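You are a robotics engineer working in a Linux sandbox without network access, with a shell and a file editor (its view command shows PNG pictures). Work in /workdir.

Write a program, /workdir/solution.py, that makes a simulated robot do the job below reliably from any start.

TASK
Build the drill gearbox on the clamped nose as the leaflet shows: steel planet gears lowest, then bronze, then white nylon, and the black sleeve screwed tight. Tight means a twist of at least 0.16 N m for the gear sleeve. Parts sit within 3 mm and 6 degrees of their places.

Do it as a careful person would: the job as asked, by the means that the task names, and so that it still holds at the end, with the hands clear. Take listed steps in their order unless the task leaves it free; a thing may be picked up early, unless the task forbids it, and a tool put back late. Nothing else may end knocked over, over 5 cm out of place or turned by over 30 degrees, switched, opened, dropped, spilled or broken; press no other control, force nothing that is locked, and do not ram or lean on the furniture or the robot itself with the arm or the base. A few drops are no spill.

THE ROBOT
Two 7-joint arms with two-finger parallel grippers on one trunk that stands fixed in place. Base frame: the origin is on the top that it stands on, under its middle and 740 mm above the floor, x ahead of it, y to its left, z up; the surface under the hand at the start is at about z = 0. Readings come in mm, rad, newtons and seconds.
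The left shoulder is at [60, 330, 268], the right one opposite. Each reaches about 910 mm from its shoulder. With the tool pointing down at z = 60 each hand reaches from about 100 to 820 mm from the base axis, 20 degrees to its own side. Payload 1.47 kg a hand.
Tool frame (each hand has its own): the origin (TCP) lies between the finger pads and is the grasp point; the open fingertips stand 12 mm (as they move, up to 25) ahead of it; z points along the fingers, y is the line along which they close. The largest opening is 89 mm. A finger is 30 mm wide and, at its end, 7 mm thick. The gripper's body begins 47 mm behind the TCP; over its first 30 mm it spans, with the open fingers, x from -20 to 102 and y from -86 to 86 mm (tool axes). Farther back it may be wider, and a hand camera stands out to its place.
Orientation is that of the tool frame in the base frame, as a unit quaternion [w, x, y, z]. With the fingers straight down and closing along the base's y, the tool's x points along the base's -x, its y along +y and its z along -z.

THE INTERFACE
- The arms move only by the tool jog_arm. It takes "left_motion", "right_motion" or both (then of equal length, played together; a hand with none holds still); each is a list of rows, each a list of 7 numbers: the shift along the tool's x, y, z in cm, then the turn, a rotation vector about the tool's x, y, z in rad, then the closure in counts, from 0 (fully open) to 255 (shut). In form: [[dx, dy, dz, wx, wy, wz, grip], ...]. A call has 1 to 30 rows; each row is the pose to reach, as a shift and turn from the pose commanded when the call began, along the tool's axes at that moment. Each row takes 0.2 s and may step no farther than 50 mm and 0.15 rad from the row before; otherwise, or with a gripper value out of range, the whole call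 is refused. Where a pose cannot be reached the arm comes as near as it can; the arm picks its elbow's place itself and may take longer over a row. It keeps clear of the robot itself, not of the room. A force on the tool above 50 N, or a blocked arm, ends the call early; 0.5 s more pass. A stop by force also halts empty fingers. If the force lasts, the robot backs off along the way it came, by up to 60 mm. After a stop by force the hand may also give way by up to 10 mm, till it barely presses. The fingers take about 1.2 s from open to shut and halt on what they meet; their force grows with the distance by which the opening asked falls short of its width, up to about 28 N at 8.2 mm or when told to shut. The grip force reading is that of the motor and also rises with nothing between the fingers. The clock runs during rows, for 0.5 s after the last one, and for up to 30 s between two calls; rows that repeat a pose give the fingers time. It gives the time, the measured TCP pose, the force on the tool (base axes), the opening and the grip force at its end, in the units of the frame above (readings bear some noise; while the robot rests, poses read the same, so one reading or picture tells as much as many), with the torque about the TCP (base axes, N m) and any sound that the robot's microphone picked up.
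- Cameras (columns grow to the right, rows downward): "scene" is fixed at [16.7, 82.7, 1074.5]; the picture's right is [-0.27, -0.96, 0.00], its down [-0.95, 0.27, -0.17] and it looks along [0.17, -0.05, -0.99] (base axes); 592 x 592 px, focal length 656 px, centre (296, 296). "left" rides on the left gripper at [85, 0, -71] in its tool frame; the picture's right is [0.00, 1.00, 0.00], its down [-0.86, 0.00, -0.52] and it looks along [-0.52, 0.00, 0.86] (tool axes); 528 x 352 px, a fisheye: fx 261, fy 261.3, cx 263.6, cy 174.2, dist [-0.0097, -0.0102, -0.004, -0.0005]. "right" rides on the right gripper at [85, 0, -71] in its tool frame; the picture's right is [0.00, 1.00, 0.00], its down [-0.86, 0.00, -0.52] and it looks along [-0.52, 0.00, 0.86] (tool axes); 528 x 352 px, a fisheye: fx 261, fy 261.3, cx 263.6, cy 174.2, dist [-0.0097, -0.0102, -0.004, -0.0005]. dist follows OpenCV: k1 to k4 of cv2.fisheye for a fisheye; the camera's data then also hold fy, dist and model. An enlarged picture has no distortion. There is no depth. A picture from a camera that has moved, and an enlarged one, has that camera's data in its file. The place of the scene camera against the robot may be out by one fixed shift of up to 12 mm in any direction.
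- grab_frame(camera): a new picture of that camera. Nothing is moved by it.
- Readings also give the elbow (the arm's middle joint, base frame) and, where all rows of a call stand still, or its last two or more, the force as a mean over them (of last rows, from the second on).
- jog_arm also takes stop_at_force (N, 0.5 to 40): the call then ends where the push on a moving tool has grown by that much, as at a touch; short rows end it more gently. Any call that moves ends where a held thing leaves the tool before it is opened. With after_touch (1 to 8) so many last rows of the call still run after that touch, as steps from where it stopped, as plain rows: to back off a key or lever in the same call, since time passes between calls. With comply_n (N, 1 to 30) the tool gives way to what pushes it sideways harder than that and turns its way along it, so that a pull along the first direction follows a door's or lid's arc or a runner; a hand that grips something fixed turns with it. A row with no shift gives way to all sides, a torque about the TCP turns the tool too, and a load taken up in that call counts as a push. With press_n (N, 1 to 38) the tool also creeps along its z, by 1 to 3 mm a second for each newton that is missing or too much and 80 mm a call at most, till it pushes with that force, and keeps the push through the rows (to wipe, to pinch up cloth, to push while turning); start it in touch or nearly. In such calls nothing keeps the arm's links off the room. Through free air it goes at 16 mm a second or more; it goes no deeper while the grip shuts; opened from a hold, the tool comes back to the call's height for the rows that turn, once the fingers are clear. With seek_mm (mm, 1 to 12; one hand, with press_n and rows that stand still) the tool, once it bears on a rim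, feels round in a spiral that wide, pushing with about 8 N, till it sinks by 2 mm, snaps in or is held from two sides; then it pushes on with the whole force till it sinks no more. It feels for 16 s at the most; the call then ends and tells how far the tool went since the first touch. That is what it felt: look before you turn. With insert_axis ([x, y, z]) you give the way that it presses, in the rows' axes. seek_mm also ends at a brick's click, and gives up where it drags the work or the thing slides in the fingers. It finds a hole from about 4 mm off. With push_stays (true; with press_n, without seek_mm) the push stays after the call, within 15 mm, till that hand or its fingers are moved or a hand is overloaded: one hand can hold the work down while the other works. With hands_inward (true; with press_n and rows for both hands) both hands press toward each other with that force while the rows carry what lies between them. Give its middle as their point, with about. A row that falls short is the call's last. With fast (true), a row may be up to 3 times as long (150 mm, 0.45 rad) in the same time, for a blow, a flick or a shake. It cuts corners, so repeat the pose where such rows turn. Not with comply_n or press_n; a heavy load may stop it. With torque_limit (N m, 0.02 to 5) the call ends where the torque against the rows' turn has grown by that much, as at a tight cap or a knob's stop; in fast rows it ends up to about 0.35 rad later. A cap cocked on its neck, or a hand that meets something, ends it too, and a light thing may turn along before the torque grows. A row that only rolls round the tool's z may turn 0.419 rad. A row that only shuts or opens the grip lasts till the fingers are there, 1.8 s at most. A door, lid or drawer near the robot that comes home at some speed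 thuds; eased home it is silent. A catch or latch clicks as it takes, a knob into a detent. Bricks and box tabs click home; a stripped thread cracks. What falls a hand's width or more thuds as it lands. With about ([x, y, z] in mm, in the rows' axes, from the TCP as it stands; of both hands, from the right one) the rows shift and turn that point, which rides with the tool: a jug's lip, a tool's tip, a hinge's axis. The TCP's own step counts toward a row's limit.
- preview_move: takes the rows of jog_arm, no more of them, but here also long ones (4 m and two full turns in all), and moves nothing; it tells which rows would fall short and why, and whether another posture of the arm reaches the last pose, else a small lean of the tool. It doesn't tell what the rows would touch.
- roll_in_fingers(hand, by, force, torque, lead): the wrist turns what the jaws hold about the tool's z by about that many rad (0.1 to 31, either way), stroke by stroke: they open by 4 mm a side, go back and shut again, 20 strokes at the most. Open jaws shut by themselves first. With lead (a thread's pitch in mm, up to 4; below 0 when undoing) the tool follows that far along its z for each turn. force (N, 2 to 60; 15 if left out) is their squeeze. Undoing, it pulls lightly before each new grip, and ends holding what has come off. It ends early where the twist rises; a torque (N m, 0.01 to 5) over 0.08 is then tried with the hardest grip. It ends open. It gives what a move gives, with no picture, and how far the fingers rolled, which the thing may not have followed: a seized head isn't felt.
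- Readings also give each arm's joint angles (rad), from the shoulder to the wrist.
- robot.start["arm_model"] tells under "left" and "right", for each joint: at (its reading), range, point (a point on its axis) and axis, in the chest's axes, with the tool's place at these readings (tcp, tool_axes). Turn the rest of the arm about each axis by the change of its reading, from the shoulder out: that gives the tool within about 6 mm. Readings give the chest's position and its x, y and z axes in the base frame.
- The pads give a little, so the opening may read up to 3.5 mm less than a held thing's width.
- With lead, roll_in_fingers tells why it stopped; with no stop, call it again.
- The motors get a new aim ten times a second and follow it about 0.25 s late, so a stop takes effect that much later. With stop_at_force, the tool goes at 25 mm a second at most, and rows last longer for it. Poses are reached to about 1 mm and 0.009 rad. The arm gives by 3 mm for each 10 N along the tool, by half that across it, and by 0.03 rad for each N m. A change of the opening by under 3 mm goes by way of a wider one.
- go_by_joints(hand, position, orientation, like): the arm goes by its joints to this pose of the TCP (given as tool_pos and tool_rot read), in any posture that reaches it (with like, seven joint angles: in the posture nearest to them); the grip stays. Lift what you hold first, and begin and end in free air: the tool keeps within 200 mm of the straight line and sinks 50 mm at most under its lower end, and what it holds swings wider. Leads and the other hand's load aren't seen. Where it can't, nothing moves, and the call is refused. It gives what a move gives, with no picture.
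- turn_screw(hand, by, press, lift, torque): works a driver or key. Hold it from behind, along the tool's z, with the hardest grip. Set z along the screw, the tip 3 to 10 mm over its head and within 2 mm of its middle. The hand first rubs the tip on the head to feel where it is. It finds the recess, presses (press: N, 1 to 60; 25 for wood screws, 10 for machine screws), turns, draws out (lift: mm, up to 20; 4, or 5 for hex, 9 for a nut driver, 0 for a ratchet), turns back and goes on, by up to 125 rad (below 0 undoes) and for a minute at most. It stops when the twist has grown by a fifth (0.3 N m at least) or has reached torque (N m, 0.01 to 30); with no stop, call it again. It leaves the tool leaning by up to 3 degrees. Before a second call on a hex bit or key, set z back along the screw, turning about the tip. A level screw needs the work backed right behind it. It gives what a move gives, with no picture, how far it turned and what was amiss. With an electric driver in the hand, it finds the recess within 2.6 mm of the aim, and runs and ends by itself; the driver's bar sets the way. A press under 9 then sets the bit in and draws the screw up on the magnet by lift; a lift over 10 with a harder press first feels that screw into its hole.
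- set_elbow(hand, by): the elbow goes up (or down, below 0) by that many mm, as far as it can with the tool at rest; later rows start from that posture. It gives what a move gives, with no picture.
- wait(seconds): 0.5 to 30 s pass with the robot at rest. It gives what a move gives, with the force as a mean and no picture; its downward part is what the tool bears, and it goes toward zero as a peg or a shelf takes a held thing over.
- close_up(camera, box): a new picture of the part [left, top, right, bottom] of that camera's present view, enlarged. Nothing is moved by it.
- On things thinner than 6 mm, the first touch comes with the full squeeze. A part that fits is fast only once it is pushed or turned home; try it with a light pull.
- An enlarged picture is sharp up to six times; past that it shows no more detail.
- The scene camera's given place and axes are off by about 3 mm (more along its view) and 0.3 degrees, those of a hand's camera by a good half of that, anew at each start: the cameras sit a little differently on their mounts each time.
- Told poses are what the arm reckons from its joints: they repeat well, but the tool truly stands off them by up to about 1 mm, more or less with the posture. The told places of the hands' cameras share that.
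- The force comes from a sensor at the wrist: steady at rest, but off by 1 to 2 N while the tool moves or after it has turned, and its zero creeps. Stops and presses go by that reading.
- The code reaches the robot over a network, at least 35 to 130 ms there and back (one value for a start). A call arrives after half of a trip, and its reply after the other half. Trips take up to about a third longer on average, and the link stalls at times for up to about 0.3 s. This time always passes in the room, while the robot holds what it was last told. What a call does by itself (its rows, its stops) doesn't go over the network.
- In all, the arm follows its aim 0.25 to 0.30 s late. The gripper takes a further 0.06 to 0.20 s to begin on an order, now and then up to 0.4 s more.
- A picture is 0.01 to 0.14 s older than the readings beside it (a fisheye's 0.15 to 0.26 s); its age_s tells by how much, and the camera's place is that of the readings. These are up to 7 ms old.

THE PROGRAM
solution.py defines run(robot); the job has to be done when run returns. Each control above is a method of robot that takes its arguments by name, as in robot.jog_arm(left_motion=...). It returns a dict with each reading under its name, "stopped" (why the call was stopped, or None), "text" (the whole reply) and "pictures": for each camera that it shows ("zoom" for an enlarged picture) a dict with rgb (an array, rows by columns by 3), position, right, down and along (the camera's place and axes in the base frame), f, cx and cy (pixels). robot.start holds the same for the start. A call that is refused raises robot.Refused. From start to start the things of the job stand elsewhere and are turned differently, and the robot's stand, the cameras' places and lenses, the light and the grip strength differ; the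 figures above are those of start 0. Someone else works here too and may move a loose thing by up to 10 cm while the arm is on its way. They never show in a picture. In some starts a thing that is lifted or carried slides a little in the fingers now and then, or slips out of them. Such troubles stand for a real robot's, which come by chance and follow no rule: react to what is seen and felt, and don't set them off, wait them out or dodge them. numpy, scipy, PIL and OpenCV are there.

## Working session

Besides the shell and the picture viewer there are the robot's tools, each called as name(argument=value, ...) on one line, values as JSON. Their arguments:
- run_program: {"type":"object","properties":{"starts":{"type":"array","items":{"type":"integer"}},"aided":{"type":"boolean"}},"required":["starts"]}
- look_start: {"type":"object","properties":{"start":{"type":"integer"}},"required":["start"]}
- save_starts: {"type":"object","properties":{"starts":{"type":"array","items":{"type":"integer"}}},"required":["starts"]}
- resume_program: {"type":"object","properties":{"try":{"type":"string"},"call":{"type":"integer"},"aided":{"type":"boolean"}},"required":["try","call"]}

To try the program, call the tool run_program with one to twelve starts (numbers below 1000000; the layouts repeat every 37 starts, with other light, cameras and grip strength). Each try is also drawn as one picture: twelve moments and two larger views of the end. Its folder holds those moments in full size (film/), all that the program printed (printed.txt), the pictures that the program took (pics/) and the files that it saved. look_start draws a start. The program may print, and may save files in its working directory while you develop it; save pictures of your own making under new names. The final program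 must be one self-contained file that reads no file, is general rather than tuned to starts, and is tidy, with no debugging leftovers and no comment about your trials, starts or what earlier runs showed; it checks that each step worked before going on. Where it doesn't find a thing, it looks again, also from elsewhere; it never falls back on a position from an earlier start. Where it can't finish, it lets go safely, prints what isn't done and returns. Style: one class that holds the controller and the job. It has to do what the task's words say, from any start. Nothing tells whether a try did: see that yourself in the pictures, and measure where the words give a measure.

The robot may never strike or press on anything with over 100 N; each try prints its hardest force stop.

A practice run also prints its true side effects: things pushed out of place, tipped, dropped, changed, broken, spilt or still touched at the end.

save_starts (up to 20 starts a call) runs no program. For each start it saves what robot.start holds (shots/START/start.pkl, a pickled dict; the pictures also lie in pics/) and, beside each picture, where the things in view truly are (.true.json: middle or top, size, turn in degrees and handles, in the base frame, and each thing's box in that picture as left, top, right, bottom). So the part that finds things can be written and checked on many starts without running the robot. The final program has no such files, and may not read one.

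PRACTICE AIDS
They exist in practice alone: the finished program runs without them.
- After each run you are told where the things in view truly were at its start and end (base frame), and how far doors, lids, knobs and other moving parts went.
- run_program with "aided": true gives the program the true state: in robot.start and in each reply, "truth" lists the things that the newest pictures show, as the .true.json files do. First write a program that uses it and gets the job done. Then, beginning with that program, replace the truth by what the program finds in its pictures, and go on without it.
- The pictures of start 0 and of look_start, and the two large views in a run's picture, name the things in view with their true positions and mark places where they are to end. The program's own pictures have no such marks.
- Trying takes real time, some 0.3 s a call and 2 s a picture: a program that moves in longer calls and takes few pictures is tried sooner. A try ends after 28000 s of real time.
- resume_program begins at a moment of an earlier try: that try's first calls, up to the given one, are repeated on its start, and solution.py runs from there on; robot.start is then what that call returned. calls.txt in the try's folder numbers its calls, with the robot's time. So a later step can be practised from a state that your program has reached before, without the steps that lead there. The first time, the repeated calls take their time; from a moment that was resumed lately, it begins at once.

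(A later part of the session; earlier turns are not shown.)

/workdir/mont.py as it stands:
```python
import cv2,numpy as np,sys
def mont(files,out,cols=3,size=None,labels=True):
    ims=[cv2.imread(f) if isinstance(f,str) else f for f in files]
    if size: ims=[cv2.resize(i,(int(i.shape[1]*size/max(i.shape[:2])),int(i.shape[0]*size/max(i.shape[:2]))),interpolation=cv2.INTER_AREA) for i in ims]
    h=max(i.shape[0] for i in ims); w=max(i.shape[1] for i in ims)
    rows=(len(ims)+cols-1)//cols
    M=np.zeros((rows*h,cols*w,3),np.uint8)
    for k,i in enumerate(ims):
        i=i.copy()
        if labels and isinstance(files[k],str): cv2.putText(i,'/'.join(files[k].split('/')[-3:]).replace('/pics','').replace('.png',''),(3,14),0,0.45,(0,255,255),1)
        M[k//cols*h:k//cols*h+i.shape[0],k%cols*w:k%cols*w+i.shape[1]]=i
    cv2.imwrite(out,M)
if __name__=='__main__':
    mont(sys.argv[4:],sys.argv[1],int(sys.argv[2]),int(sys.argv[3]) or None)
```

```bash
cd /workdir && cat src/4_vision.py src/5_constants.py
```

```text
# ---------------------------------------------------------------- seeing

CAMERA = frame((85, 0, -71)) @ spin(Y, -0.5421) @ spin(Z, np.pi / 2)
BODY_MARGIN = 8
WAY_MARGIN = 14


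def make_view(picture, tool, mount, width):
    """A picture with its camera's data, the tool's pose and the fingers' opening."""
    axes = np.array([picture["right"], picture["down"], picture["along"]])
    return SimpleNamespace(rgb=np.float32(picture["rgb"]), eye=picture["position"] + tool[:3, :3] @ mount, axes=axes,
                           f=picture["f"], centre=np.array([picture["cx"], picture["cy"]]) - 0.5,
                           tool=tool, hand=gripper(round(width)), fields={})


def project(view, points):
    local = (points - view.eye) @ view.axes.T
    return local[..., :2] / np.maximum(local[..., 2:], 1) * view.f + view.centre


def scale_at(view, point):
    """Pixels to a millimetre at a point."""
    return view.f / max((point - view.eye) @ view.axes[2], 1)


def in_picture(view, pixels, border=2):
    return ((pixels > border) & (pixels < np.array(view.rgb.shape[1::-1]) - 1 - border)).all(-1)


def pick_pixels(image, pixels):
    """An image's values at pixels; beyond it, those at its border."""
    columns, rows = (np.clip(pixels[..., k] + 0.5, 0, image.shape[1 - k] - 1).astype(np.int32) for k in (0, 1))
    return image[rows, columns]


def edge_field(view, blur):
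    """For each pixel, the edge's direction (its doubled angle, as a complex number), long where it is distinct."""
    blur = 1.4 ** max(round(np.log(blur) / np.log(1.4)), -1)
    if blur not in view.fields:
        tone = cv2.GaussianBlur(np.log(view.rgb + 20), (0, 0), blur)
        across, down = (cv2.Sobel(tone, cv2.CV_32F, 1 - k, k, scale=np.hypot(blur, 1) / 8) for k in (0, 1))
        xx, yy, xy = ((a * b).sum(-1) for a, b in ((across, across), (down, down), (across, down)))
        field = (xx - yy + 2j * xy) / (xx + yy + 0.06 ** 2)
        view.fields[blur] = np.pad(field[1:-1, 1:-1], 1).astype(np.complex64)
    return view.fields[blur]


def rim_points(shape, spacing):
    """Points on the shape's top and bottom edges, with the edges' directions."""
    if spacing not in shape.traced:
        lines = [np.hstack(trace(rim + Z * level, spacing)) for solid in shape.solids
                 for mark, level in (("t", solid.top), ("b", solid.bottom)) for rim, marks in zip(solid.rims, (mark, mark.upper()))
                 if marks in solid.edges]
        shape.traced[spacing] = np.vstack([np.zeros((0, 6)), *lines])
    return shape.traced[spacing]


def outline(view, shape, pose, spacing, blockers=()):
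    """The points of a shape's edges that a view shows, and each edge's normal in the picture."""
    eye = apply(inverse(pose), view.eye)
    lines = [rim_points(shape, spacing)]
    for solid in shape.solids:
        if "s" in solid.edges:
            rays = (solid.rims[0] - eye) @ [1, 1j, 0]
            bearings = np.angle(rays / rays.mean())
            count = int((solid.top - solid.bottom) / spacing) + 1
            levels = solid.bottom + (np.arange(count) + 0.5) * (solid.top - solid.bottom) / count
            if np.ptp(bearings) < 2:
                lines += [np.column_stack([np.tile(solid.rims[0][k, :2], (count, 1)), levels, np.tile(Z, (count, 1))])
                          for k in (bearings.argmin(), bearings.argmax())]
    lines = np.vstack(lines)
    points, directions = apply(pose, lines[:, :3]), lines[:, 3:] @ pose[:3, :3].T
    pixels = project(view, points)
    tangents = project(view, points + 0.1 * directions) - pixels
    seen = ~hidden(shape, pose, points, view.eye, 0.15) & (length(tangents) > 0.025 * scale_at(view, pose[:3, 3]))
    for other, place in blockers:
        seen[seen] = ~hidden(other, place, points[seen], view.eye, 0.15)
    return points[seen], unit(tangents[seen]) @ [[0, -1], [1, 0]]


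def scan(view, shape, pose, shifts, grain, blockers=()):
    """How well a shape's edges match a view, for each shift of its pose; grain is the misfit borne, in mm."""
    points, normals = outline(view, shape, pose, max(round(shape.size / 7, 1), 0.8), blockers)
    field = edge_field(view, grain * scale_at(view, pose[:3, 3]))
    local = np.float32((points - view.eye) @ view.axes.T) + np.float32(shifts @ view.axes.T)[:, None]
    pixels = local[..., :2] / local[..., 2:] * np.float32(view.f) + np.float32(view.centre)
    return (pick_pixels(field, pixels) @ np.complex64((normals @ [1, -1j]) ** 2)).real / max(len(points), 20)


def edge_offsets(view, points, normals, reach):
    """How far along its normal the picture's edge lies from each point (mm), how that changes as the
    point moves, how distinct the edge is, and toward which side it gets darker."""
    local = (points - view.eye) @ view.axes.T
    scale = view.f / local[:, 2]
    span = max(reach * scale.mean(), 1.5)
    blur = max(0.6, round(span / 6))
    if ("smooth", blur) not in view.fields:
        view.fields["smooth", blur] = cv2.GaussianBlur(view.rgb, (0, 0), blur)
    step = span / 8
    offsets = np.arange(-10, 11) * step
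    pixels = project(view, points)
    grid = np.float32(pixels[:, None] + normals[:, None] * offsets[:, None])
    lead = np.float32(normals[:, None] * max(step, 0.7))
    ahead, behind = (cv2.remap(view.fields["smooth", blur], grid + sign * lead, None, cv2.INTER_LINEAR) for sign in (1, -1))
    contrast = length(ahead - behind) / np.sqrt(length(ahead + behind) + 60)
    agreement = (pick_pixels(edge_field(view, blur), grid) * (normals @ [1, -1j])[:, None] ** 2).real
    before, here, after = contrast[:, :-2], contrast[:, 1:-1], contrast[:, 2:]
    merit = (here > before) * (here >= after) * np.maximum(agreement[:, 1:-1], 0) * np.sqrt(here) / (1 + (offsets[1:-1] / span) ** 2)
    best = (np.arange(len(points)), merit.argmax(1))
    peak = 0.5 * (before - after)[best] / np.minimum((before - 2 * here + after)[best], -1e-6)
    distinct = (merit[best] > 0) * np.maximum(agreement[:, 1:-1][best], 0) * in_picture(view, pixels, span + 2)
    slopes = np.column_stack([normals, -(normals * local[:, :2]).sum(1) / local[:, 2]]) @ view.axes
    darker = ((behind - ahead).sum(-1) / (behind + ahead + 1).sum(-1))[:, 1:-1][best]
    return (offsets[1:-1][best[1]] + np.clip(peak, -1, 1) * step) / scale, slopes, distinct, np.tanh(6 * darker) / scale


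def refine(views, shape, pose, doubt, reaches, blockers=(), basis=np.eye(3), expected=None):
    """Fits a shape's pose to the edges in views. Returns it with the share of its edges that are there.

    doubt is how far it may be from the expected pose: three shifts and three turns, along the axes of
    basis. Bright faces bleed a little into dark ones; by how much is fitted along with the pose.
    """
    expected = pose if expected is None else expected
    axes = block_diag(basis, basis, 1)
    stiffness = axes @ np.diag(1 / np.square([*doubt, 0.3])) @ axes.T
    support = 0.0
    for reach in reaches:
        middle, rows = apply(pose, shape.middle), []
        for view in views:
            points, normals = outline(view, shape, pose, max(round(shape.size / 25, 1), 0.3), [*blockers, (view.hand, view.tool)])
            if len(points):
                offsets, slopes, distinct, darker = edge_offsets(view, points, normals, reach)
                rows.append(np.column_stack([slopes, np.cross(points - middle, slopes), darker, offsets, distinct]))
        if not rows:
            return pose, 0.0
        slopes, offsets, distinct = np.hsplit(np.vstack(rows), [7, 8])
        noise = max(reach / 4, 0.6 / scale_at(views[0], middle))
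        gone = np.array([*(middle - apply(expected, shape.middle)), *leaning(expected, pose), 0])
        step = np.zeros((7, 1))
        for widen in (4, 2, 1, 1):
            weights = distinct / (1 + ((offsets - slopes @ step) / (noise * widen)) ** 2)
            pull = slopes.T * weights.T * 60 / max(len(slopes), 60) / noise ** 2
            step = np.linalg.solve(pull @ slopes + stiffness, pull @ offsets - stiffness @ gone[:, None])
        pose = moved(pose, step[:3, 0], step[3:6, 0], middle)
        support = float((np.minimum(2 * distinct, 1) * (np.abs(offsets - slopes @ step) < 2 * noise)).sum() / max(len(slopes), 60))
    return pose, support


def spread(reach, step, across=X, along=Y):
    """Shifts on a square grid."""
    ticks = np.arange(-int(reach / step), int(reach / step) + 1) * step
    return (ticks[:, None, None] * across + ticks[:, None] * along).reshape(-1, 3)


def best_match(view, shape, poses, shifts, grain, blockers=()):
    """The best of some poses at the best of some shifts, with its score."""
    scores = np.array([scan(view, shape, pose, shifts, grain, blockers) for pose in poses])
    which, where = np.unravel_index(scores.argmax(), scores.shape)
    return moved(poses[which], shifts[where]), float(scores.max())


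def locate(view, shape, guesses, shifts, doubt, blockers=(), basis=np.eye(3)):
    """Finds a shape in a close view near one of some poses. Returns its pose and the share of its edges seen."""
    cover = [*blockers, (view.hand, view.tool)]
    pose, _ = best_match(view, shape.rough or shape, guesses, shifts, 0.7, cover)
    reaches = (2, 1.2, 0.7, 0.4, 0.3)
    if shape.folds > 2:
        count, grain = (6, 0.25) if shape.rough else (20, 0.6)
        turned = pose @ spin(Z, compass(count) / shape.folds)
        pose, _ = best_match(view, shape, turned, spread(5 * grain, grain, *view.axes[:2]), grain, cover)
        reaches = (0.5, 0.4, 0.3, 0.2) if shape.rough else reaches
    return refine([view], shape, pose, doubt, reaches, blockers, basis, guesses[0])


LET_GO = 6
LIFT = 10
MOST_LEAN = 1.1
SEEN = 0.4
MISSES = [(0, 0), (0, 0), (0, 0.9), (0, -0.9), (0.7, 0), (-0.7, 0), (0, 1.8), (0, -1.8)]
SEAT_LEVELS = {"spindle": 22.6, "ring": 62, "washer": 41.2, "motor": 33, "sleeve": -41, "gear": 0, "carrier": 0}
HOVER = {"spindle": 12, "gear": 13, "carrier": 25, "ring": 12, "washer": 25, "motor": 25, "sleeve": 12}
```

```bash
cd /workdir && cat src/6_controller.py
```

```text
# ---------------------------------------------------------------- the controller and the job

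class GearboxBuilder:
    def __init__(self, robot):
        self.robot = robot
        self.readings = robot.start
        self.arms = {hand: arm_model(robot.start, hand) for hand in HANDS}
        self.order = {hand: closure(robot.start[f"{hand}_gripper_width"]) for hand in HANDS}
        self.mount = {hand: np.zeros(3) for hand in HANDS}
        self.load = {hand: None for hand in HANDS}
        self.parked = {hand: limbs(arm, solve(arm, parking(arm))[0])[0] for hand, arm in self.arms.items()}
        self.commanded = {hand: self.tool(hand) for hand in HANDS}
        self.working = set(HANDS)
        self.things = []
        self.clutter = None
        mast_top = np.array(robot.start["pictures"]["scene"]["position"])
        self.pole = np.linspace([0, 0, 100], mast_top, 40)

    # ------------------------------------------------------------ readings

    def call(self, control, **arguments):
        reply = getattr(self.robot, control)(**arguments)
        if "left_tool_pos" in reply:
            self.readings = reply
        return reply

    def tool(self, hand):
        w, x, y, z = self.readings[f"{hand}_tool_rot"]
        return frame(self.readings[f"{hand}_tool_pos"], Rotation.from_quat([x, y, z, w]).as_rotvec())

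    def joints(self, hand):
        return solve(self.arms[hand], self.tool(hand), self.readings[f"{hand}_joint angles"])[0][0]

    def opening(self, hand):
        return self.readings[f"{hand}_gripper_width"]

    # ------------------------------------------------------------ clearance

    def room(self, hand, points, skip=()):
        """How far points are from the bench's things and from the robot's fixed parts and other arm."""
        flat = points.reshape(-1, 3)
        gap = np.full(len(flat), 60.0)
        bodies = [(thing.shape, thing.pose, 0) for thing in self.things if not any(thing is it for it in skip)]
        bodies += [(ARM_FOOT, frame(arm.points[0] * [1, 1, 0]), BODY_MARGIN + 6 * (side == hand)) for side, arm in self.arms.items()]
        bodies += [(TRUNK, frame(), BODY_MARGIN)]
        for shape, pose, margin in bodies:
            near = length(flat - apply(pose, shape.middle)) < shape.size + margin + 25
            if near.any():
                gap[near] = np.minimum(gap[near], distance(shape, pose, flat[near]) - margin)
        if self.clutter is not None:
            cells = np.clip(np.rint((flat - MAP_CORNER) / MAP_CELL).astype(int), 0, np.array(self.clutter.shape) - 1)
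            gap = np.minimum(gap, self.clutter[tuple(cells.T)])
        high = flat[:, 2] > 70
        if high.any():
            gap[high] = np.minimum(gap[high], self.room_aloft(hand, flat[high]))
        return gap.reshape(points.shape[:-1])

    def room_aloft(self, hand, points):
        """How far points are from the other arm, parked, and from the camera pole."""
        balls = self.parked[other_than(hand)]
        return np.minimum(cdist(points, balls).min(1) - 65, cdist(points, self.pole).min(1) - 22) - BODY_MARGIN

    def arm_fits(self, hand, joints):
        """For rows of joint angles: whether the arm's links keep off the other arm and the pole."""
        balls = limbs(self.arms[hand], joints)
        return self.room_aloft(hand, balls.reshape(-1, 3)).reshape(len(joints), -1).min(1) > 52

    def clearance(self, hand, poses, points, skip=()):
        """For each tool pose: how near these points of the tool frame come to anything but the bench."""
        poses = np.reshape(poses, (-1, 4, 4))
        return self.room(hand, points @ poses[:, :3, :3].transpose(0, 2, 1) + poses[:, None, :3, 3], skip).min(1)

    # ------------------------------------------------------------ motion

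    def follow(self, hand, poses, rest=0, **guards):
        """Takes the tool through poses, and holds the last for some rows. Tells why it stopped, if it did."""
        poses = list(poses) + list(poses[-1:]) * rest
        while poses:
            batch, poses = poses[:30], poses[30:]
            steps = inverse(self.commanded[hand]) @ np.array(batch)
            rows = np.column_stack([steps[:, :3, 3] / 10, turn_of(steps), np.full(len(steps), self.order[hand])])
            reply = self.call("jog_arm", **{f"{hand}_motion": rows.tolist()}, **guards)
            short = "out of reach" in reply["text"] and not alike(self.tool(hand), batch[-1], 2, 0.02)
            stopped = reply["stopped"] or ("out of reach" if short else None)
            self.commanded[hand] = self.tool(hand) if stopped else batch[-1]
            if stopped:
                return stopped
        return None

    def move(self, hand, goal, step=30, rest=2, **guards):
        return self.follow(hand, between(self.commanded[hand], goal, step), rest, **guards)

    def grip(self, hand, width):
        self.order[hand] = closure(width)
        self.call("jog_arm", **{f"{hand}_motion": [[0, 0, 0, 0, 0, 0, self.order[hand]]]})

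    def way_to(self, hand, goal, width):
        """Tool poses that lead through free air to a goal, or None."""
        arm, load, start = self.arms[hand], self.load[hand], self.tool(hand)
        points = gripper(round(max(width, self.opening(hand)))).coarse
        if load:
            points = np.vstack([points, apply(load.in_hand, load.shape.skin)])
        first = self.joints(hand)
        last = solve(arm, goal)[0][0]
        ends = np.minimum(self.clearance(hand, [start, goal], points) - 1, WAY_MARGIN)

        def backed_off(pose, joints, back):
            return solve(arm, moved(pose, unit(Z - pose[:3, 2]) * back), joints)[0][0]

        def routes():
            for up, down in sorted(product((0, 40, 90, 160, 250), repeat=2), key=lambda pair: sum(pair) + max(pair)):
                yield [backed_off(start, first, up), backed_off(goal, last, down)]
            for up, share, reach in product((40, 120, 0), (0.5, 0, 1), (330, 260)):
                middle = first + (last - first) * share
                aloft = frame(arm.points[0] + on_circle(reach, middle[0] * arm.axes[0, 2])) @ spin(X, np.pi)
                aloft = np.append(solve(arm, aloft)[0][0, :6], middle[6])
                yield [backed_off(start, first, up), aloft, backed_off(goal, last, up)]

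        for route in routes():
            corners = np.array([first, *route, last])
            joints = np.vstack([np.linspace(a, b, int(np.abs(b - a).max() / 0.012) + 2) for a, b in zip(corners, corners[1:])])
            if (joints < arm.limits[:, 0]).any() or (joints > arm.limits[:, 1]).any():
                continue
            poses = forward(arm, joints)[0]
            steps = np.maximum(length(np.diff(poses[:, :3, 3], axis=0)) / 36, length(turn_of(poses[1:] @ inverse(poses[:-1]))) / 0.115)
            progress = np.append(0, np.cumsum(steps))
            checks = np.unique(np.floor(progress * 2.5), return_index=True)[1]
            wanted = np.minimum(ends[0] + progress[checks] * 3, ends[1] + (progress[-1] - progress[checks]) * 3)
            gaps = np.minimum(self.clearance(hand, poses[checks], points), lowest(poses[checks], points) + WAY_MARGIN - 5)
            if (gaps > np.minimum(wanted, WAY_MARGIN)).all() and self.arm_fits(hand, joints[checks])[2:].all():
                rows = np.unique(np.floor(progress), return_index=True)[1][1:]
                return [*poses[rows], goal]
        return None

    def go(self, hand, goal, width=None):
        """Goes through free air to a pose, setting the opening on the way."""
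        for _ in range(3):
            way = self.way_to(hand, goal, width or 0)
            if way is None:
                raise RuntimeError("there is no free way for the hand")
            if width is not None:
                self.order[hand] = closure(width)
            stopped = self.follow(hand, way, rest=3)
            if stopped:
                raise RuntimeError(f"the hand was stopped on its way ({stopped})")
            if alike(self.tool(hand), goal, 2.5, 0.03):
                return
            self.commanded[hand] = self.tool(hand)
        raise RuntimeError("the arm falls short")

    def park(self, hand):
        if hand in self.working:
            self.go(hand, parking(self.arms[hand]))
            self.parked[hand] = limbs(self.arms[hand], np.array([self.readings[f"{hand}_joint angles"]]))[0]
            self.working.discard(hand)

    def travel(self, hand, goal, width=None):
        """Parks the other arm, then goes to a pose."""
        self.park(other_than(hand))
        self.working.add(hand)
        self.go(hand, goal, width)

    def effort(self, hand, joints):
        """What it costs to reach rows of joint angles: the way there, and being near a joint's end."""
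        way = np.abs(joints - self.readings[f"{hand}_joint angles"])[:, [0, 6]] @ [0.1, 0.06]
        cramped = np.maximum(joints[:, 3] - 2.95, 0) + np.maximum(0.9 - joints[:, 3], 0) + np.maximum(np.abs(joints[:, 6]) - 2.3, 0)
        return way + cramped + 0.1 * (hand not in self.working)

    # ------------------------------------------------------------ pictures

    def picture(self, hand, point, radius):
        """An enlarged picture of the ball with this radius round a point."""
        lens = self.robot.start["pictures"][hand]
        right, down, along = apply(inverse(self.tool(hand) @ CAMERA), point)
        off_axis = np.arctan2(np.hypot(right, down), along)
        middle = [lens["cx"], lens["cy"]] + lens["f"] * off_axis * unit(np.array([right, down]))
        half = np.clip(lens["f"] * np.arctan2(radius, length([right, down, along])), 44, 170)
        middle = np.clip(middle, half, np.array(lens["rgb"].shape[1::-1]) - half)
        reply = self.call("close_up", camera=hand, box=[*(middle - half).tolist(), *(middle + half).tolist()])
        return make_view(reply["pictures"]["zoom"], self.tool(hand), self.mount[hand], self.opening(hand))

    def blockers(self, point, skip=()):
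        """The shapes and poses of the things that may hide what is at a point."""
        return [(thing.shape, thing.pose) for thing in self.things if not any(thing is it for it in skip)
                and length(apply(thing.pose, thing.shape.middle) - point) < thing.shape.size + 90]

    def look(self, point, radius, away, slant, hands=HANDS, bearing=None):
        """Takes a picture of a point from so far away, slanting by about so much from the vertical."""
        turn, slants = (grid.ravel() for grid in np.meshgrid(compass(24), np.arange(0, 1.1, 0.15)))
        tools = frame(point) @ spin(Z, turn) @ spin(Y, slants) @ frame(Z * away) @ spin(Y, -0.27) @ spin(X, np.pi) @ frame(-CAMERA[:3, 3])
        choices = []
        for hand in hands:
            joints, reached = solve(self.arms[hand], tools)
            costs = 2 * np.abs(slants - slant) + self.effort(hand, joints)
            if bearing is not None:
                costs += np.abs(wrap(turn - bearing))
            choices += [(costs[k], hand, k, joints[k]) for k in np.flatnonzero(reached)]
        for _, hand, k, joints in sorted(choices, key=lambda choice: choice[0]):
            sight = np.linspace(point, apply(tools[k], CAMERA[:3, 3]), 30)[5:]
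            if (self.clearance(hand, tools[k], gripper(89).coarse)[0] > 20 and self.arm_fits(hand, joints[None])[0]
                    and self.room(hand, sight, self.things).min() > 0):
                self.travel(hand, tools[k], 89)
                return self.picture(hand, point, radius)
        return None

    def calibrate(self, hand):
        """Finds how the camera sits on its mount, and where this arm has the nose, from looks all round it."""
        rows, seen = [], []
        outward = np.angle((self.nose.pose[:3, 3] - self.arms[hand].points[0]) @ [1, 1j, 0])
        for bearing in (-1.9, 0, 1.9):
            view = self.look(apply(self.nose.pose, Z * 55), 36, 165, 0.45, [hand], outward + bearing)
            if view:
                pose, support = locate(view, self.nose.shape, [self.nose.pose], spread(9, 1), [4, 4, 4, 0.003, 0.003, 0.01])
                if support > 0.5:
                    rows.append(np.hstack([np.eye(3)[:, :2], -view.tool[:3, :3]]))
                    seen.append(pose[:3, 3] - self.nose.pose[:3, 3])
        if not rows:
            raise RuntimeError("the nose isn't where it was seen")
        rows, seen = np.vstack(rows), np.concatenate(seen)
        found = np.linalg.solve(rows.T @ rows + np.diag([0, 0, 0.02, 0.02, 0.02]), rows.T @ seen)
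        self.mount[hand] += found[2:]
        self.nose.pose = moved(self.nose.pose, [*found[:2], 0])
```

```bash
cd /workdir && cat src/7_planner.py; cat dev/trace.py; cat dev/off.py
```

```text
    # ------------------------------------------------------------ planning

    def placement(self, hand, shape, in_hand, targets):
        """The best way to set a part, held so, onto one of some targets; None if there is none.

        The tool's pose in it is that with the part right home; it is let go by release above that.
        """
        upright = inverse(in_hand)
        hinge = unit(upright[:3, 1] * [1, 1, 0])
        opened = gripper(round(shape.width + LET_GO))
        choices = []
        for target, tilt in ((target, tilt) for target in targets for tilt in target.tilts):
            tools = spin(Z, compass(24)) @ spin(hinge, tilt) @ upright
            parts = tools[0] @ in_hand
            tools[:, :3, 3] += target.place - Z * lowest(parts, shape.skin)
            if tilt_of(tools[0]) < np.pi - MOST_LEAN:
                continue
            joints, reached = solve(self.arms[hand], tools)
            costs = 0.8 * (np.pi - tilt_of(tools[0])) + 0.3 * abs(tilt) + self.effort(hand, joints) + target.cost
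            costs += 0.25 * (tools[:, :2, 0] @ unit(target.place - self.nose.pose[:3, 3] * [1, 1, 0] - Z * target.place[2])[:2] + 1) * target.on_pin
            choices += [(costs[k], tools[k], joints[k], target) for k in np.flatnonzero(reached)]
        best = None
        for cost, tool, joints, target in sorted(choices, key=lambda choice: choice[0]):
            if best and cost >= best.cost:
                break
            releases = np.array(target.releases, float)
            raised = frame(np.outer(releases, Z)) @ tool
            gaps = np.minimum(self.clearance(hand, raised, opened.skin, target.skip), lowest(raised, opened.corners))
            totals = cost + target.haste * (releases - releases[0]) + 0.15 * np.maximum(2.5 - gaps, 0) + 100 * (gaps < 0.6)
            k = totals.argmin()
            above = frame(np.outer([0.5, 1], Z) * target.hover) @ tool
            if (totals[k] < (best.cost if best else 100) and self.clearance(hand, above, opened.coarse).min() > 2
                    and solve(self.arms[hand], above, joints)[1].all() and self.arm_fits(hand, joints[None])[0]):
                best = SimpleNamespace(cost=totals[k], tool=tool, release=releases[k], target=target)
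        return best

    def plan(self, thing, targets, skip=()):
        """The best grasp of a thing with which it can be set onto one of the targets, or None."""
        shape, axis = thing.shape, thing.pose[:3, 2]
        level = unit(np.cross(Z, axis) if abs(axis[2]) < 0.997 else np.cross(axis, X))
        base = thing.pose.copy()
        base[:3, :2] = np.column_stack([np.cross(level, axis), level])
        lean, side = (grid.ravel() for grid in np.meshgrid(wrap(compass(24)), [0, -6, 6, -8.5, 8.5, -11.5, 11.5]))
        pad = np.outer(side, X) + Z * (fingertip(shape.width) - shape.bite)
        holds = frame(Z * shape.hold) @ spin(Y, lean) @ spin(X, np.pi) @ frame(-pad)
        tools = (base @ spin(Z, compass(24))[:, None] @ holds).reshape(-1, 4, 4)
        hold = np.arange(len(tools)) % len(holds)
        closed = gripper(round(shape.width))
        slant, skew, floor = np.pi - tilt_of(tools), np.abs(tools[:, 2, 1]), lowest(tools, closed.corners)
        costs = 0.6 * slant + 2 * skew + (0.004 * side ** 2 / shape.width * 14)[hold] + 0.15 * np.maximum(2.5 - floor, 0)
        order = np.flatnonzero((slant < MOST_LEAN) & (skew < 0.55) & (floor > 0.9))
        placements, choices = {}, []
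        for hand in HANDS:
            joints, reached = solve(self.arms[hand], tools[order])
            totals = costs[order] + self.effort(hand, joints) + 0.8 * np.maximum(np.abs(lean[hold[order]]) - targets[0].slack, 0)
            choices += [(totals[k], hand, order[k], joints[k]) for k in np.flatnonzero(reached)]
        best = None
        for bound, hand, k, joints in sorted(choices, key=lambda choice: choice[0]):
            if best and bound >= best.cost - 0.25:
                break
            key = hand, hold[k]
            if placements.get(key, True) is None or any(self.tried(thing, tools[k], hand)):
                continue
            grasp = self.try_grasp(hand, thing, tools[k], joints, skip)
            if grasp is None:
                continue
            if key not in placements:
                placements[key] = self.placement(hand, shape, inverse(holds[hold[k]]), targets)
            if placements[key]:
                grasp.cost += costs[k] + self.effort(hand, joints[None])[0] + placements[key].cost
                best = grasp if best is None or grasp.cost < best.cost else best
        return best

    def tried(self, thing, tool, hand):
        """For each grasp of a thing that failed: whether this one is much the same."""
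        return [hand == used and length(turn_of(inverse(failed) @ tool)) < 0.2 for used, failed in thing.failures]

    def try_grasp(self, hand, thing, tool, joints, skip):
        """A grasp at this tool pose with the best opening and its cost, or None if something is in the way."""
        shape = thing.shape
        if self.clearance(hand, tool, gripper(round(shape.width + 5)).coarse, [thing, *skip])[0] < 0.8:
            return None
        back = 30 + fingertip(shape.width) - apply(inverse(tool) @ thing.pose, shape.skin)[:, 2].min()
        way = tool @ frame(np.outer([0, 0.15, 0.3, 0.5, 0.75, 1], -Z * back))
        closed = gripper(round(shape.width))
        squeezed = self.clearance(hand, tool, closed.skin, [thing, *skip])[0]
        carried = apply(inverse(tool) @ thing.pose, shape.skin)
        best = None
        for gap, cost in ((4.5, 0), (2.5, 0.35)):
            opened = gripper(round(shape.width + 2 * gap))
            room = min(self.clearance(hand, way[:2], opened.skin, [thing, *skip]).min(), squeezed + 1.5,
                       self.clearance(hand, way[2:], opened.coarse, [thing, *skip]).min())
            cost += 0.12 * max(6 - room, 0) + 0.4 * max(2 - room, 0)
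            if room > 0.8 and (best is None or cost < best.cost):
                best = SimpleNamespace(cost=cost, hand=hand, tool=tool, standoff=way[-1], opening=shape.width + 2 * gap)
        if best is None or distance(gripper(round(best.opening)), np.eye(4), carried).min() < 0.5:
            return None
        lifted = frame(Z * LIFT) @ way[:4]
        eye = apply(way[-1], CAMERA[:3, 3])
        unseen = np.any([hidden(*other, apply(thing.pose, shape.skin[::5]), eye, 0) for other in self.blockers(tool[:3, 3], [thing, *skip])] or [[0]], 0)
        best.cost += 2 * max(unseen.mean() - 0.25, 0)
        fits = (self.clearance(hand, lifted, carried, [thing, *skip]).min() > -1 and unseen.mean() < 0.7
                and self.clearance(hand, lifted, closed.coarse, [thing, *skip]).min() > 0.5
                and solve(self.arms[hand], way[-1], joints)[1][0] and self.arm_fits(hand, joints[None])[0])
        return best if fits else None

    # ------------------------------------------------------------ picking

    def holds(self, hand, shape):
        return -4 < self.opening(hand) - shape.width < 2.5

    def inspect(self, hand, thing):
        """Looks closely at a loose thing and corrects its pose. Tells whether it is there."""
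        shape = thing.shape
        middle = apply(thing.pose, shape.middle)
        view = self.picture(hand, middle, shape.size + 9)
        blockers = self.blockers(middle, [thing])
        pose, support = locate(view, shape, [thing.pose], spread(9, 1), [4, 4, 1.5, 0.08, 0.08, 0.3], blockers)
        if tilt_of(pose) < 0.05 and abs(pose[2, 3]) < 2.5:
            standing = moved(pose, -Z * pose[2, 3], leaning(pose, frame()))
            pose, support = refine([view], shape, pose, [4, 4, 0.1, 0.004, 0.004, 0.3], (0.6, 0.3), blockers, expected=standing)
        if support < SEEN:
            return False
        thing.pose = pose
        return True

    def pick(self, thing, targets):
        """Picks a thing up so that it can be set onto one of the targets. Returns the hand, or None if no grasp does."""
        grasp = self.plan(thing, targets)
        for _ in range(4):
            if grasp is None:
                return None
            self.travel(grasp.hand, grasp.standoff, grasp.opening)
            if not self.inspect(grasp.hand, thing):
                self.forget(thing)
                raise RuntimeError(f"the {thing.kind} isn't where it was")
            looked, grasp = grasp, self.plan(thing, targets)
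            if grasp and grasp.hand == looked.hand:
                change = inverse(looked.standoff) @ grasp.standoff
                if length(change[:3, 3]) < 25 and length(turn_of(change)) < 0.3:
                    break
        else:
            raise RuntimeError(f"the {thing.kind} looks different each time")
        hand, shape = grasp.hand, thing.shape
        self.order[hand] = closure(grasp.opening)
        above = grasp.tool @ frame(-Z * (length((grasp.standoff - grasp.tool)[:3, 3]) - 24))
        self.move(hand, above, rest=1)
        blocked = self.move(hand, grasp.tool, step=5, rest=1, stop_at_force=6)
        if not blocked or length((grasp.tool - self.tool(hand))[:3, 3]) < 1.5:
            self.grip(hand, -1)
        if self.order[hand] < 255 or not self.holds(hand, shape):
            thing.failures.append((hand, grasp.tool))
            self.grip(hand, grasp.opening)
            self.move(hand, grasp.standoff)
            raise RuntimeError(f"the fingers didn't close on the {thing.kind}")
        thing.in_hand = inverse(self.tool(hand)) @ thing.pose
        thing.in_hand[1, 3] -= apply(thing.in_hand, Z * shape.hold)[1]
        self.forget(thing)
        self.load[hand] = thing
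        lifted = moved(self.tool(hand), Z * LIFT)
        away = moved(grasp.standoff, Z * LIFT)
        self.follow(hand, between(self.tool(hand), lifted, 6) + between(lifted, away, 15))
        self.check_load(hand)
        return hand

    def forget(self, thing):
        self.things = [other for other in self.things if other is not thing]

    def check_load(self, hand):
        if not self.holds(hand, self.load[hand].shape):
            raise RuntimeError(f"the {self.load[hand].kind} slipped out")

    def measure_load(self, hand, view):
        """Corrects where the held thing sits in the fingers from a view. Returns by how far it was out."""
        thing = self.load[hand]
        shape, axes = thing.shape, view.tool[:3, :3]
        expected = view.tool @ thing.in_hand
        pivot = apply(expected, Z * shape.hold)
        near = spread(3, 0.6, axes[:, 0], axes[:, 1])
        pose, support = locate(view, shape, [expected], near, [2, 2, 0.3, 0.03, 0.06, 0.3], basis=axes)
        if support < 0.65:
            wide = np.array([across * axes[:, 1] + down * axes[:, 2] for across in (-1, 0, 1) for down in np.arange(-14, 14.1, 0.7)])
            guesses = [moved(expected, [0, 0, 0], axes[:, 1] * swing, pivot) for swing in (0, -0.1, 0.1, -0.2, 0.2, -0.35, 0.35, -0.5, 0.5)]
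            slid, better = locate(view, shape, guesses, wide, [3, 1, 5, 0.05, 0.3, 0.3], basis=axes)
            if better > support:
                pose, support = slid, better
        if support < SEEN:
            raise RuntimeError(f"the {thing.kind} can't be made out in the fingers")
        thing.in_hand = inverse(view.tool) @ pose
        LOG('held', thing.kind, P6(thing.in_hand), '%.2f' % support)
        return pose

    # ------------------------------------------------------------ setting down

    def aim(self, hand, target):
        """Measures the held part and its seat in one picture. Returns the tool's pose with the part home."""
        thing = self.load[hand]
        shape = thing.shape
        held = self.tool(hand) @ thing.in_hand
        points = np.vstack([apply(held, shape.skin), target.landmarks])
        middle = (points.min(0) + points.max(0)) / 2
        view = self.picture(hand, middle, length(points - middle).max() * 0.9 + 4)
        held = self.measure_load(hand, view)
        place = self.sight(view, target, [(shape, held)])
        return moved(view.tool, place - held[:3, 3], leaning(held, frame()), held[:3, 3])

    def sight(self, view, target, blockers):
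        """Where a seat is, as one view has it."""
        base = target.base
        blockers = blockers + self.blockers(target.place, [base, self.clamp])
        pose, support = locate(view, base.shape, [base.pose], spread(3, 0.7), [1.5, 1.5, 0.1, 0.003, 0.003, 0.3], blockers)
        LOG('sight', base.kind, P6(pose), '%.2f' % support)
        if support > SEEN:
            pose = moved(pose, Z * (base.pose - pose)[2, 3], leaning(pose, frame()))
            if base.shape.folds:
                turns = pose @ spin(Z, compass(3))
                pose = turns[(turns[:, :3, 0] @ base.pose[:3, 0]).argmax()]
            self.carry_along(base, pose)
        return apply(base.pose, target.local)

    def carry_along(self, base, pose):
        """Takes a seated part to a new pose, and the gears on its pins with it."""
        for thing in self.things:
            if getattr(thing, "base", None) is base and thing.kind == "gear":
                thing.pose = pose @ inverse(base.pose) @ thing.pose
        base.pose = pose

    def insert(self, hand, targets):
        """Lowers the held part onto a seat till it is in far enough. Returns that target."""
        thing = self.load[hand]
        shape = thing.shape
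        way = self.placement(hand, shape, thing.in_hand, targets)
        if way is None:
            raise RuntimeError(f"the {thing.kind} can't be seated as it is held")
        target = way.target
        self.travel(hand, moved(way.tool, Z * target.hover))
        for across, along in MISSES:
            self.check_load(hand)
            home = self.aim(hand, target)
            home = moved(home, across * home[:3, 1] + along * unit(np.cross(home[:3, 1], Z)))
            poised = moved(home, Z * (shape.entry + 2.5))
            self.move(hand, poised, step=10, rest=1)
            self.move(hand, moved(home, Z * way.release), step=1.5 if shape.entry < 12 else 3, rest=1, stop_at_force=12)
            self.check_load(hand)
            height = (self.tool(hand) - home)[2, 3]
            LOG('insert', thing.kind, 'release', way.release, 'height %.2f' % height, P6(thing.in_hand))
            if height < max(shape.enough, way.release + 1):
                return target
            self.move(hand, moved(home, Z * target.hover), step=10, rest=3)
        raise RuntimeError(f"the {thing.kind} doesn't go in")

    def let_go(self, hand, rise):
        """Opens the fingers a little and takes them up and away."""
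        thing, self.load[hand] = self.load[hand], None
        thing.pose = self.tool(hand) @ thing.in_hand
        self.things.append(thing)
        self.grip(hand, thing.shape.width + LET_GO)
        self.move(hand, moved(self.tool(hand), Z * rise), step=12, rest=3)
        return thing

    def seats(self, kind, base):
        """The free seats for a kind of part on a seated one."""
        shape = SHAPES[kind]
        places = [Z * SEAT_LEVELS[kind]]
        if kind == "gear":
            top = base.shape.solids[2].top
            taken = [thing.pose[:3, 3] for thing in self.things if getattr(thing, "base", None) is base]
            places = [pin + Z * top for pin in PINS if all(length(apply(base.pose, pin + Z * top) - at) > 10 for at in taken)]
        elif kind == "carrier":
            places = [Z * base.shape.solids[2].top]
        rim = apply(base.pose, base.shape.skin[base.shape.skin[:, 2] > base.shape.skin[:, 2].max() - 13])
        lowest_release = {"gear": 2.5, "carrier": 1, "spindle": 2, "washer": 2}.get(kind, -2)
        return [SimpleNamespace(base=base, local=place, place=apply(base.pose, place), tilts=[0], cost=0, slack=0, skip=(),
                                on_pin=kind == "gear", landmarks=rim, hover=shape.entry + HOVER[kind],
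                                releases=np.linspace(lowest_release, max(shape.enough - 0.5, lowest_release), 8), haste=0.5 / shape.enough)
                for place in places]


# ================= development tracing (not part of the final program)
import time as _time, pickle as _pickle
np.set_printoptions(precision=2, suppress=True, linewidth=200)
_log = None
def LOG(*a):
    global _log
    if _log is None: _log = open('log.txt', 'w')
    print(*a, file=_log); _log.flush()
def P6(T):
    if T is None: return 'None'
    return '[%.1f %.1f %.1f|tilt %.1f yaw %.0f]' % (*T[:3, 3], np.degrees(tilt_of(T)), np.degrees(np.arctan2(T[1, 0], T[0, 0])))
_call = GearboxBuilder.call
_T0 = _time.time(); _N = [0]; _spent = {}
def _traced(self, control, **k):
    t = _time.time(); r = _call(self, control, **k); _N[0] += 1; dt = _time.time() - t
    _spent[control] = _spent.get(control, 0) + dt
    if 'truth' in r: self.truth = r['truth']
    if control in ('close_up', 'grab_frame'): return r
    h = k.get('hand') or ('left' if 'left_motion' in k else 'right')
    extra = [l for l in r['text'].split('\n') if not l.startswith(('left_', 'right_', 'clock', 'chest')) and 'joints allow' not in l]
    extra = [l.replace('the force on the tool changed by as much as was asked', 'TOUCH').replace('(right hand)', '').replace('(left hand)', '') for l in extra]
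    rr = self.readings
    LOG('  #%d %s %s n%d %.1fs' % (_N[0], control[:4], h[0], len(k.get(h + '_motion', [])), dt), P6(self.tool(h) @ spin(X, np.pi)), 'F', rr[h + '_wrist_force'], 'Tz', rr[h + '_wrist_torque'][2], 'w', rr[h + '_gripper_width'], rr[h + '_finger_force'], 'q3 %.2f' % rr[h + '_joint angles'][2], extra or '')
    return r
GearboxBuilder.call = _traced
_picture = GearboxBuilder.picture
def _saved(self, hand, point, radius):
    v = _picture(self, hand, point, radius); v.n = _N[0]
    _pickle.dump(dict(eye=v.eye, axes=v.axes, f=v.f, centre=v.centre, tool=v.tool, width=self.opening(hand), hand=hand, point=point, truth=getattr(self, 'truth', None)), open('v%03d.pkl' % _N[0], 'wb'))
    return v
GearboxBuilder.picture = _saved
KIND = {'output spindle': 'spindle', 'planet carrier': 'carrier', 'ring gear': 'ring', 'thrust washer': 'washer', 'drill motor': 'motor', 'gear sleeve': 'sleeve'}

def from_truth(b, i, nose):
    import sys; sys.path.insert(0, '/workdir')
    from tools_truth import truth
    def thing(kind, pose, metal=None):
        t = SimpleNamespace(kind=kind, shape=SHAPES[kind], pose=pose, metal=metal, failures=[]); b.things.append(t); return t
    b.nose = thing('nose', frame([*nose, 0])); b.clamp = thing('clamp', frame([*nose, 0]))
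    for t in truth(i):
        kind = KIND.get(t['name'], 'gear')
        th = thing(kind, frame([*t['centre'][:2], 25.3 if kind == 'washer' else 0], Z * np.radians(t['yaw'])), t['name'].split()[0])
        if kind == 'washer': thing('block', frame([*t['centre'][:2], 0], Z * -0.047))
        if kind == 'carrier' and t['tilt'] > 20:
            th.pose = frame([t['centre'][0], t['centre'][1], 10.5]) @ spin(X, -0.56) @ frame(-Z * 10.5)
def parts(b, kind, metal=None):
    return [t for t in b.things if t.kind == kind and metal in (None, t.metal) and not hasattr(t, 'base')]
def verify(b, hand, th, target):
    seat = frame(apply(target.base.pose, target.local))
    view = b.picture(hand, apply(seat, th.shape.middle), th.shape.size + 14)
    pose, support = locate(view, th.shape, [seat], spread(2, .7, X, Y), [2, 2, 2, .05, .05, .3], b.blockers(seat[:3, 3], [th, b.clamp]))
    LOG('VERIFY', th.kind, P6(pose), 'seat', P6(seat), '%.2f' % support, [(t['name'][:8], t['centre'], t['tilt']) for t in (getattr(b, 'truth', None) or []) if t['centre'][2] > 45][-2:])
    th.pose = moved(pose, Z * (seat - pose)[2, 3], leaning(pose, frame())); th.base = target.base
def step(b, kind, base, metal=None):
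    th = parts(b, kind, metal)[0]; t = _time.time()
    hand = b.pick(th, b.seats(kind, base)); LOG('picked', kind, hand, P6(th.pose), P6(th.in_hand))
    target = b.insert(hand, b.seats(kind, base))
    b.let_go(hand, 25 + (th.shape.skin[:, 2].max() - th.shape.hold)); verify(b, hand, th, target); LOG('step took %.1f' % (_time.time() - t), _spent)
    return th
def dump(b, name):
    _pickle.dump(dict(things=b.things, mount=b.mount, order=b.order, working=b.working, parked=b.parked, nose=b.nose, clamp=b.clamp), open(name + '.pkl', 'wb')); LOG('DUMP', name, _N[0])
def restore(b, path):
    b.__dict__.update(_pickle.load(open(path, 'rb')))
    for t in b.things: t.shape = SHAPES.get(t.kind, t.shape)
def resumed(robot, path, layout=0):
    first = _pickle.load(open('/workdir/shots/%d/start.pkl' % layout, 'rb'))
    now = robot.wait(seconds=0.5)
    robot.start = {**first, **{k: v for k, v in now.items() if k.startswith(('left_', 'right_'))}}
    b = GearboxBuilder(robot); restore(b, '/workdir/runs/' + path + '.pkl')
    for h in HANDS:
        if h not in b.working: b.parked[h] = limbs(b.arms[h], np.array([now[h + '_joint angles']]))[0]
        else: b.parked[h] = limbs(b.arms[h], solve(b.arms[h], parking(b.arms[h]))[0])[0]
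    return b
import sys,glob,pickle,json,time,os
sys.path.insert(0,'/workdir')
from core import *
import core
from mont import mont
np.set_printoptions(precision=2,suppress=True,linewidth=200)
def load(run):
    out={}
    pngs=sorted(glob.glob(f'/workdir/runs/{run}/pics/*zoom*.png'),key=lambda f:int(os.path.basename(f).split('_')[0]))
    pk=sorted(glob.glob(f'/workdir/runs/{run}/v*.pkl'),key=lambda f:int(os.path.basename(f)[1:-4]))
    pngs=pngs[len(pngs)-len(pk):]
    for f,g in zip(pk,pngs):
        d=pickle.load(open(f,'rb'))
        v=SimpleNamespace(rgb=np.float32(cv2.imread(g)[...,::-1]),eye=d['eye'],axes=d['axes'],f=d['f'],centre=d['centre'],tool=d['tool'],hand=gripper(round(d['width'])),fields={},side=d['hand'],point=d['point'],truth=d.get('truth'),n=int(os.path.basename(f)[1:-4]),png=g,width=d['width'])
        out[v.n]=v
    return out
def show(v,items,s=1.0,gamma=1.0,text=None,spacing=1.0):
    im=np.uint8(255*(v.rgb[...,::-1]/255)**gamma); im=cv2.resize(im,None,fx=s,fy=s,interpolation=cv2.INTER_CUBIC)
    for it in items:
        shape,pose=it[:2]; col=it[2] if len(it)>2 else (0,0,255)
        pts,_=outline(v,shape,pose,spacing,[(v.hand,v.tool)])
        for p in (project(v,pts)+.5)*s:
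            if 0<=p[0]<im.shape[1] and 0<=p[1]<im.shape[0]: im[int(p[1]):int(p[1])+1+(s>1),int(p[0]):int(p[0])+1+(s>1)]=col
    cv2.putText(im,str(getattr(v,'n',''))+' '+(text or ''),(3,14),0,.5,(0,255,255),1)
    return im
def P6(T): return '[%.2f %.2f %.2f|tilt %.1f yaw %.1f]'%(*T[:3,3],np.degrees(tilt_of(T)),np.degrees(np.arctan2(T[1,0],T[0,0])))
```

View /workdir/start0/pics/000_scene.png

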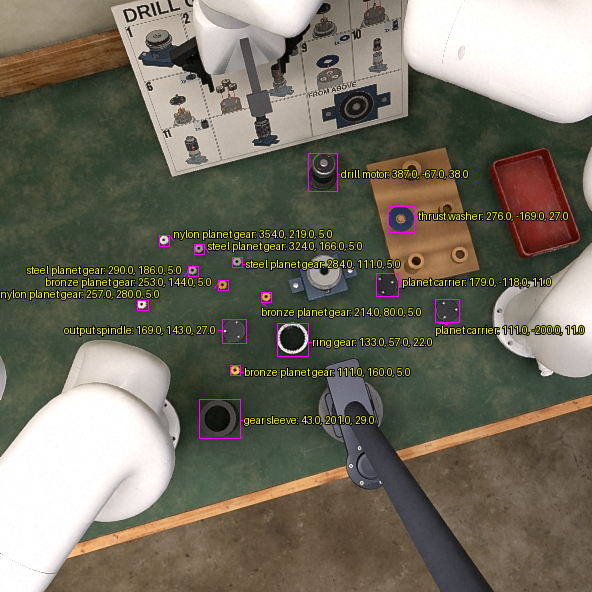

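```bash
cd /workdir && cat tools_truth.py mont.py dev/e13.py && ls runs runs/027_start17 runs/027_start17/pics shots/17 shots/17/pics && cat shots/17/pics/*scene.true.json | head -60
```

```text
import json,glob,numpy as np
def truth(i):
    out=[]
    for f in sorted(glob.glob(f'/workdir/shots/{i}/pics/*.true.json')):
        for t in json.load(open(f))['things']:
            if not any(o['name']==t['name'] and o['centre']==t['centre'] for o in out): out.append(t)
    return out
if __name__=='__main__':
  for i in range(37):
    T=truth(i)
    print('==',i,len(T))
    for t in T:
        if 'planet gear' in t['name'] and t['tilt']==0 and t['centre'][2]==5: continue
        print('   ',t['name'],t['centre'],'yaw',t['yaw'],'tilt',t['tilt'],t['foot_top_z'],[k for k in t if k not in('name','centre','size','yaw','tilt','foot_top_z','box')] or '')
import cv2,numpy as np,sys
def mont(files,out,cols=3,size=None,labels=True):
    ims=[cv2.imread(f) if isinstance(f,str) else f for f in files]
    if size: ims=[cv2.resize(i,(int(i.shape[1]*size/max(i.shape[:2])),int(i.shape[0]*size/max(i.shape[:2]))),interpolation=cv2.INTER_AREA) for i in ims]
    h=max(i.shape[0] for i in ims); w=max(i.shape[1] for i in ims)
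    rows=(len(ims)+cols-1)//cols
    M=np.zeros((rows*h,cols*w,3),np.uint8)
    for k,i in enumerate(ims):
        i=i.copy()
        if labels and isinstance(files[k],str): cv2.putText(i,'/'.join(files[k].split('/')[-3:]).replace('/pics','').replace('.png',''),(3,14),0,0.45,(0,255,255),1)
        M[k//cols*h:k//cols*h+i.shape[0],k%cols*w:k%cols*w+i.shape[1]]=i
    cv2.imwrite(out,M)
if __name__=='__main__':
    mont(sys.argv[4:],sys.argv[1],int(sys.argv[2]),int(sys.argv[3]) or None)
def run(robot):
    b=GearboxBuilder(robot); T=robot.start['truth']
    w=[t for t in T if 'washer' in t['name']][0]['centre']; x=w[0]+150
    b.things.append(SimpleNamespace(kind='x',shape=make_shape([brick((x,800),(-700,700),(0,60)),brick((x+35,800),(-700,700),(0,120)),brick((x+75,800),(-700,700),(0,260)),brick((-100,800),(-700,700),(0,80))]),pose=frame()))
    for h in HANDS: b.park(h)
    tiles=[]
    for r in range(3):
        for c in range(3):
            p=b.call('close_up',camera='scene',box=[c*197,r*197,c*197+197,r*197+197])['pictures']['zoom']; tiles.append(p)
    _pickle.dump(dict(tiles=tiles,whole=b.call('grab_frame',camera='scene')['pictures']['scene'],truth=T,readings={k:v for k,v in b.readings.items() if k not in('pictures','truth')},start={k:v for k,v in robot.start.items()}),open('scene.pkl','wb'))
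    todo=[t for t in T if t['tilt']>5 or t['foot_top_z'][0]>1 and 'washer' not in t['name']]+[t for t in T if 'spindle' in t['name']]+[t for t in T if 'steel' in t['name']][:2]+[t for t in T if 'nylon' in t['name']][:2]
    done=[]
    for t in sorted(todo,key=lambda t:t['centre'][1]):
        p=np.array(t['centre'])
        if any(length(p-q)<35 for q in done): continue
        done.append(p)
        try: b.look(p,75,230,0.5)
        except RuntimeError as e: LOG(e)
runs:
003_start10
004_start10
004_start17
004_start2
005_start0
006_start0
007_start0
008_start0
009_start0
010_start0
011_start0
012_start10
013_start0
014_start0
015_start0
016_start0
017_start0
018_start0
019_start0
020_start0
021_start0
022_start0
023_start0
024_start0
025_start0
026_start0
027_start13
027_start14
027_start17
027_start2
027_start20
027_start26
027_start27
027_start28
027_start3
027_start9

runs/027_start17:
calls.txt
film
film.png
log.txt
pics
printed.txt
scene.pkl
solution.py
v016.pkl
v018.pkl
v020.pkl
v022.pkl
v024.pkl
v026.pkl
v028.pkl
v030.pkl

runs/027_start17/pics:
000_left.json
000_left.png
000_right.json
000_right.png
000_scene.json
000_scene.png
007_zoom.json
007_zoom.png
008_zoom.json
008_zoom.png
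009_zoom.json
009_zoom.png
010_zoom.json
010_zoom.png
011_zoom.json
011_zoom.png
012_zoom.json
012_zoom.png
013_zoom.json
013_zoom.png
014_zoom.json
014_zoom.png
015_zoom.json
015_zoom.png
016_scene.json
016_scene.png
018_zoom.json
018_zoom.png
021_zoom.json
021_zoom.png
023_zoom.json
023_zoom.png
025_zoom.json
025_zoom.png
028_zoom.json
028_zoom.png
030_zoom.json
030_zoom.png
033_zoom.json
033_zoom.png
035_zoom.json
035_zoom.png

shots/17:
pics
start.pkl

shots/17/pics:
000_left.json
000_left.png
000_left.true.json
000_right.json
000_right.png
000_right.true.json
000_scene.json
000_scene.png
000_scene.true.json
{"time_s": 0.0, "things": [{"name": "output spindle", "centre": [400.0, -80.0, 13.0], "size": [38.0, 38.0, 53.0], "yaw": -154.0, "tilt": 72, "foot_top_z": [-20.0, 47.0], "box": [337, 186, 379, 214]}, {"name": "steel planet gear", "centre": [269.0, 187.0, 5.0], "size": [14.0, 13.0, 9.0], "yaw": -154.0, "tilt": 0, "foot_top_z": [0.0, 9.0], "box": [137, 252, 150, 265]}, {"name": "steel planet gear", "centre": [487.0, 174.0, 5.0], "size": [14.0, 13.0, 9.0], "yaw": -104.0, "tilt": 0, "foot_top_z": [0.0, 9.0], "box": [186, 111, 198, 123]}, {"name": "steel planet gear", "centre": [366.0, -15.0, 5.0], "size": [14.0, 13.0, 9.0], "yaw": -49.0, "tilt": 0, "foot_top_z": [0.0, 9.0], "box": [301, 214, 313, 227]}, {"name": "planet carrier", "centre": [379.0, -264.0, 11.0], "size": [38.0, 38.0, 21.0], "yaw": 104.0, "tilt": 32, "foot_top_z": [-9.0, 32.0], "box": [482, 230, 504, 258]}, {"name": "bronze planet gear", "centre": [-46.0, 71.0, 5.0], "size": [14.0, 13.0, 9.0], "yaw": 57.0, "tilt": 0, "foot_top_z": [0.0, 9.0], "box": [164, 511, 178, 525]}, {"name": "bronze planet gear", "centre": [385.0, 137.0, 5.0], "size": [14.0, 13.0, 9.0], "yaw": -59.0, "tilt": 0, "foot_top_z": [0.0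, 9.0], "box": [195, 181, 207, 193]}, {"name": "bronze planet gear", "centre": [178.0, 55.0, 5.0], "size": [14.0, 13.0, 9.0], "yaw": -86.0, "tilt": 0, "foot_top_z": [0.0, 9.0], "box": [219, 337, 232, 350]}, {"name": "planet carrier", "centre": [159.0, -256.0, 11.0], "size": [38.0, 38.0, 21.0], "yaw": -157.0, "tilt": 180, "foot_top_z": [0.0, 21.0], "box": [448, 390, 479, 420]}, {"name": "nylon planet gear", "centre": [264.0, -83.0, 5.0], "size": [14.0, 13.0, 9.0], "yaw": 109.0, "tilt": 0, "foot_top_z": [0.0, 9.0], "box": [336, 295, 348, 308]}, {"name": "nylon planet gear", "centre": [307.0, 96.0, 7.0], "size": [14.0, 13.0, 9.0], "yaw": 19.0, "tilt": 90, "foot_top_z": [-2.0, 15.0], "box": [213, 238, 221, 251]}, {"name": "nylon planet gear", "centre": [164.0, -68.0, 5.0], "size": [14.0, 13.0, 9.0], "yaw": 35.0, "tilt": 0, "foot_top_z": [0.0, 9.0], "box": [311, 366, 323, 380]}, {"name": "ring gear", "centre": [258.0, 128.0, 22.0], "size": [49.0, 48.0, 43.0], "yaw": 107.0, "tilt": 0, "foot_top_z": [0.0, 43.0], "box": [162, 248, 204, 294]}, {"name": "thrust washer", "centre": [301.0, -145.0, 27.0], "size": [44.0, 44.0, 2.0], "yaw": 92.0, "tilt": 0, "foot_top_z": [26.0, 28.0], "box": [379, 262, 413, 294]}, {"name": "drill motor", "centre": [300.0, -52.0, 22.0], "size": [49.0, 49.0, 76.0], "yaw": -18.0, "tilt": 96, "foot_top_z": [-9.0, 53.0], "box": [300, 239, 347, 296]}, {"name": "gear sleeve", "centre": [97.0, 92.0, 29.0], "size": [57.0, 56.0, 58.0], "yaw": -7.0, "tilt": 0, "foot_top_z": [0.0, 58.0], "box": [152, 369, 206, 422]}]}
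```

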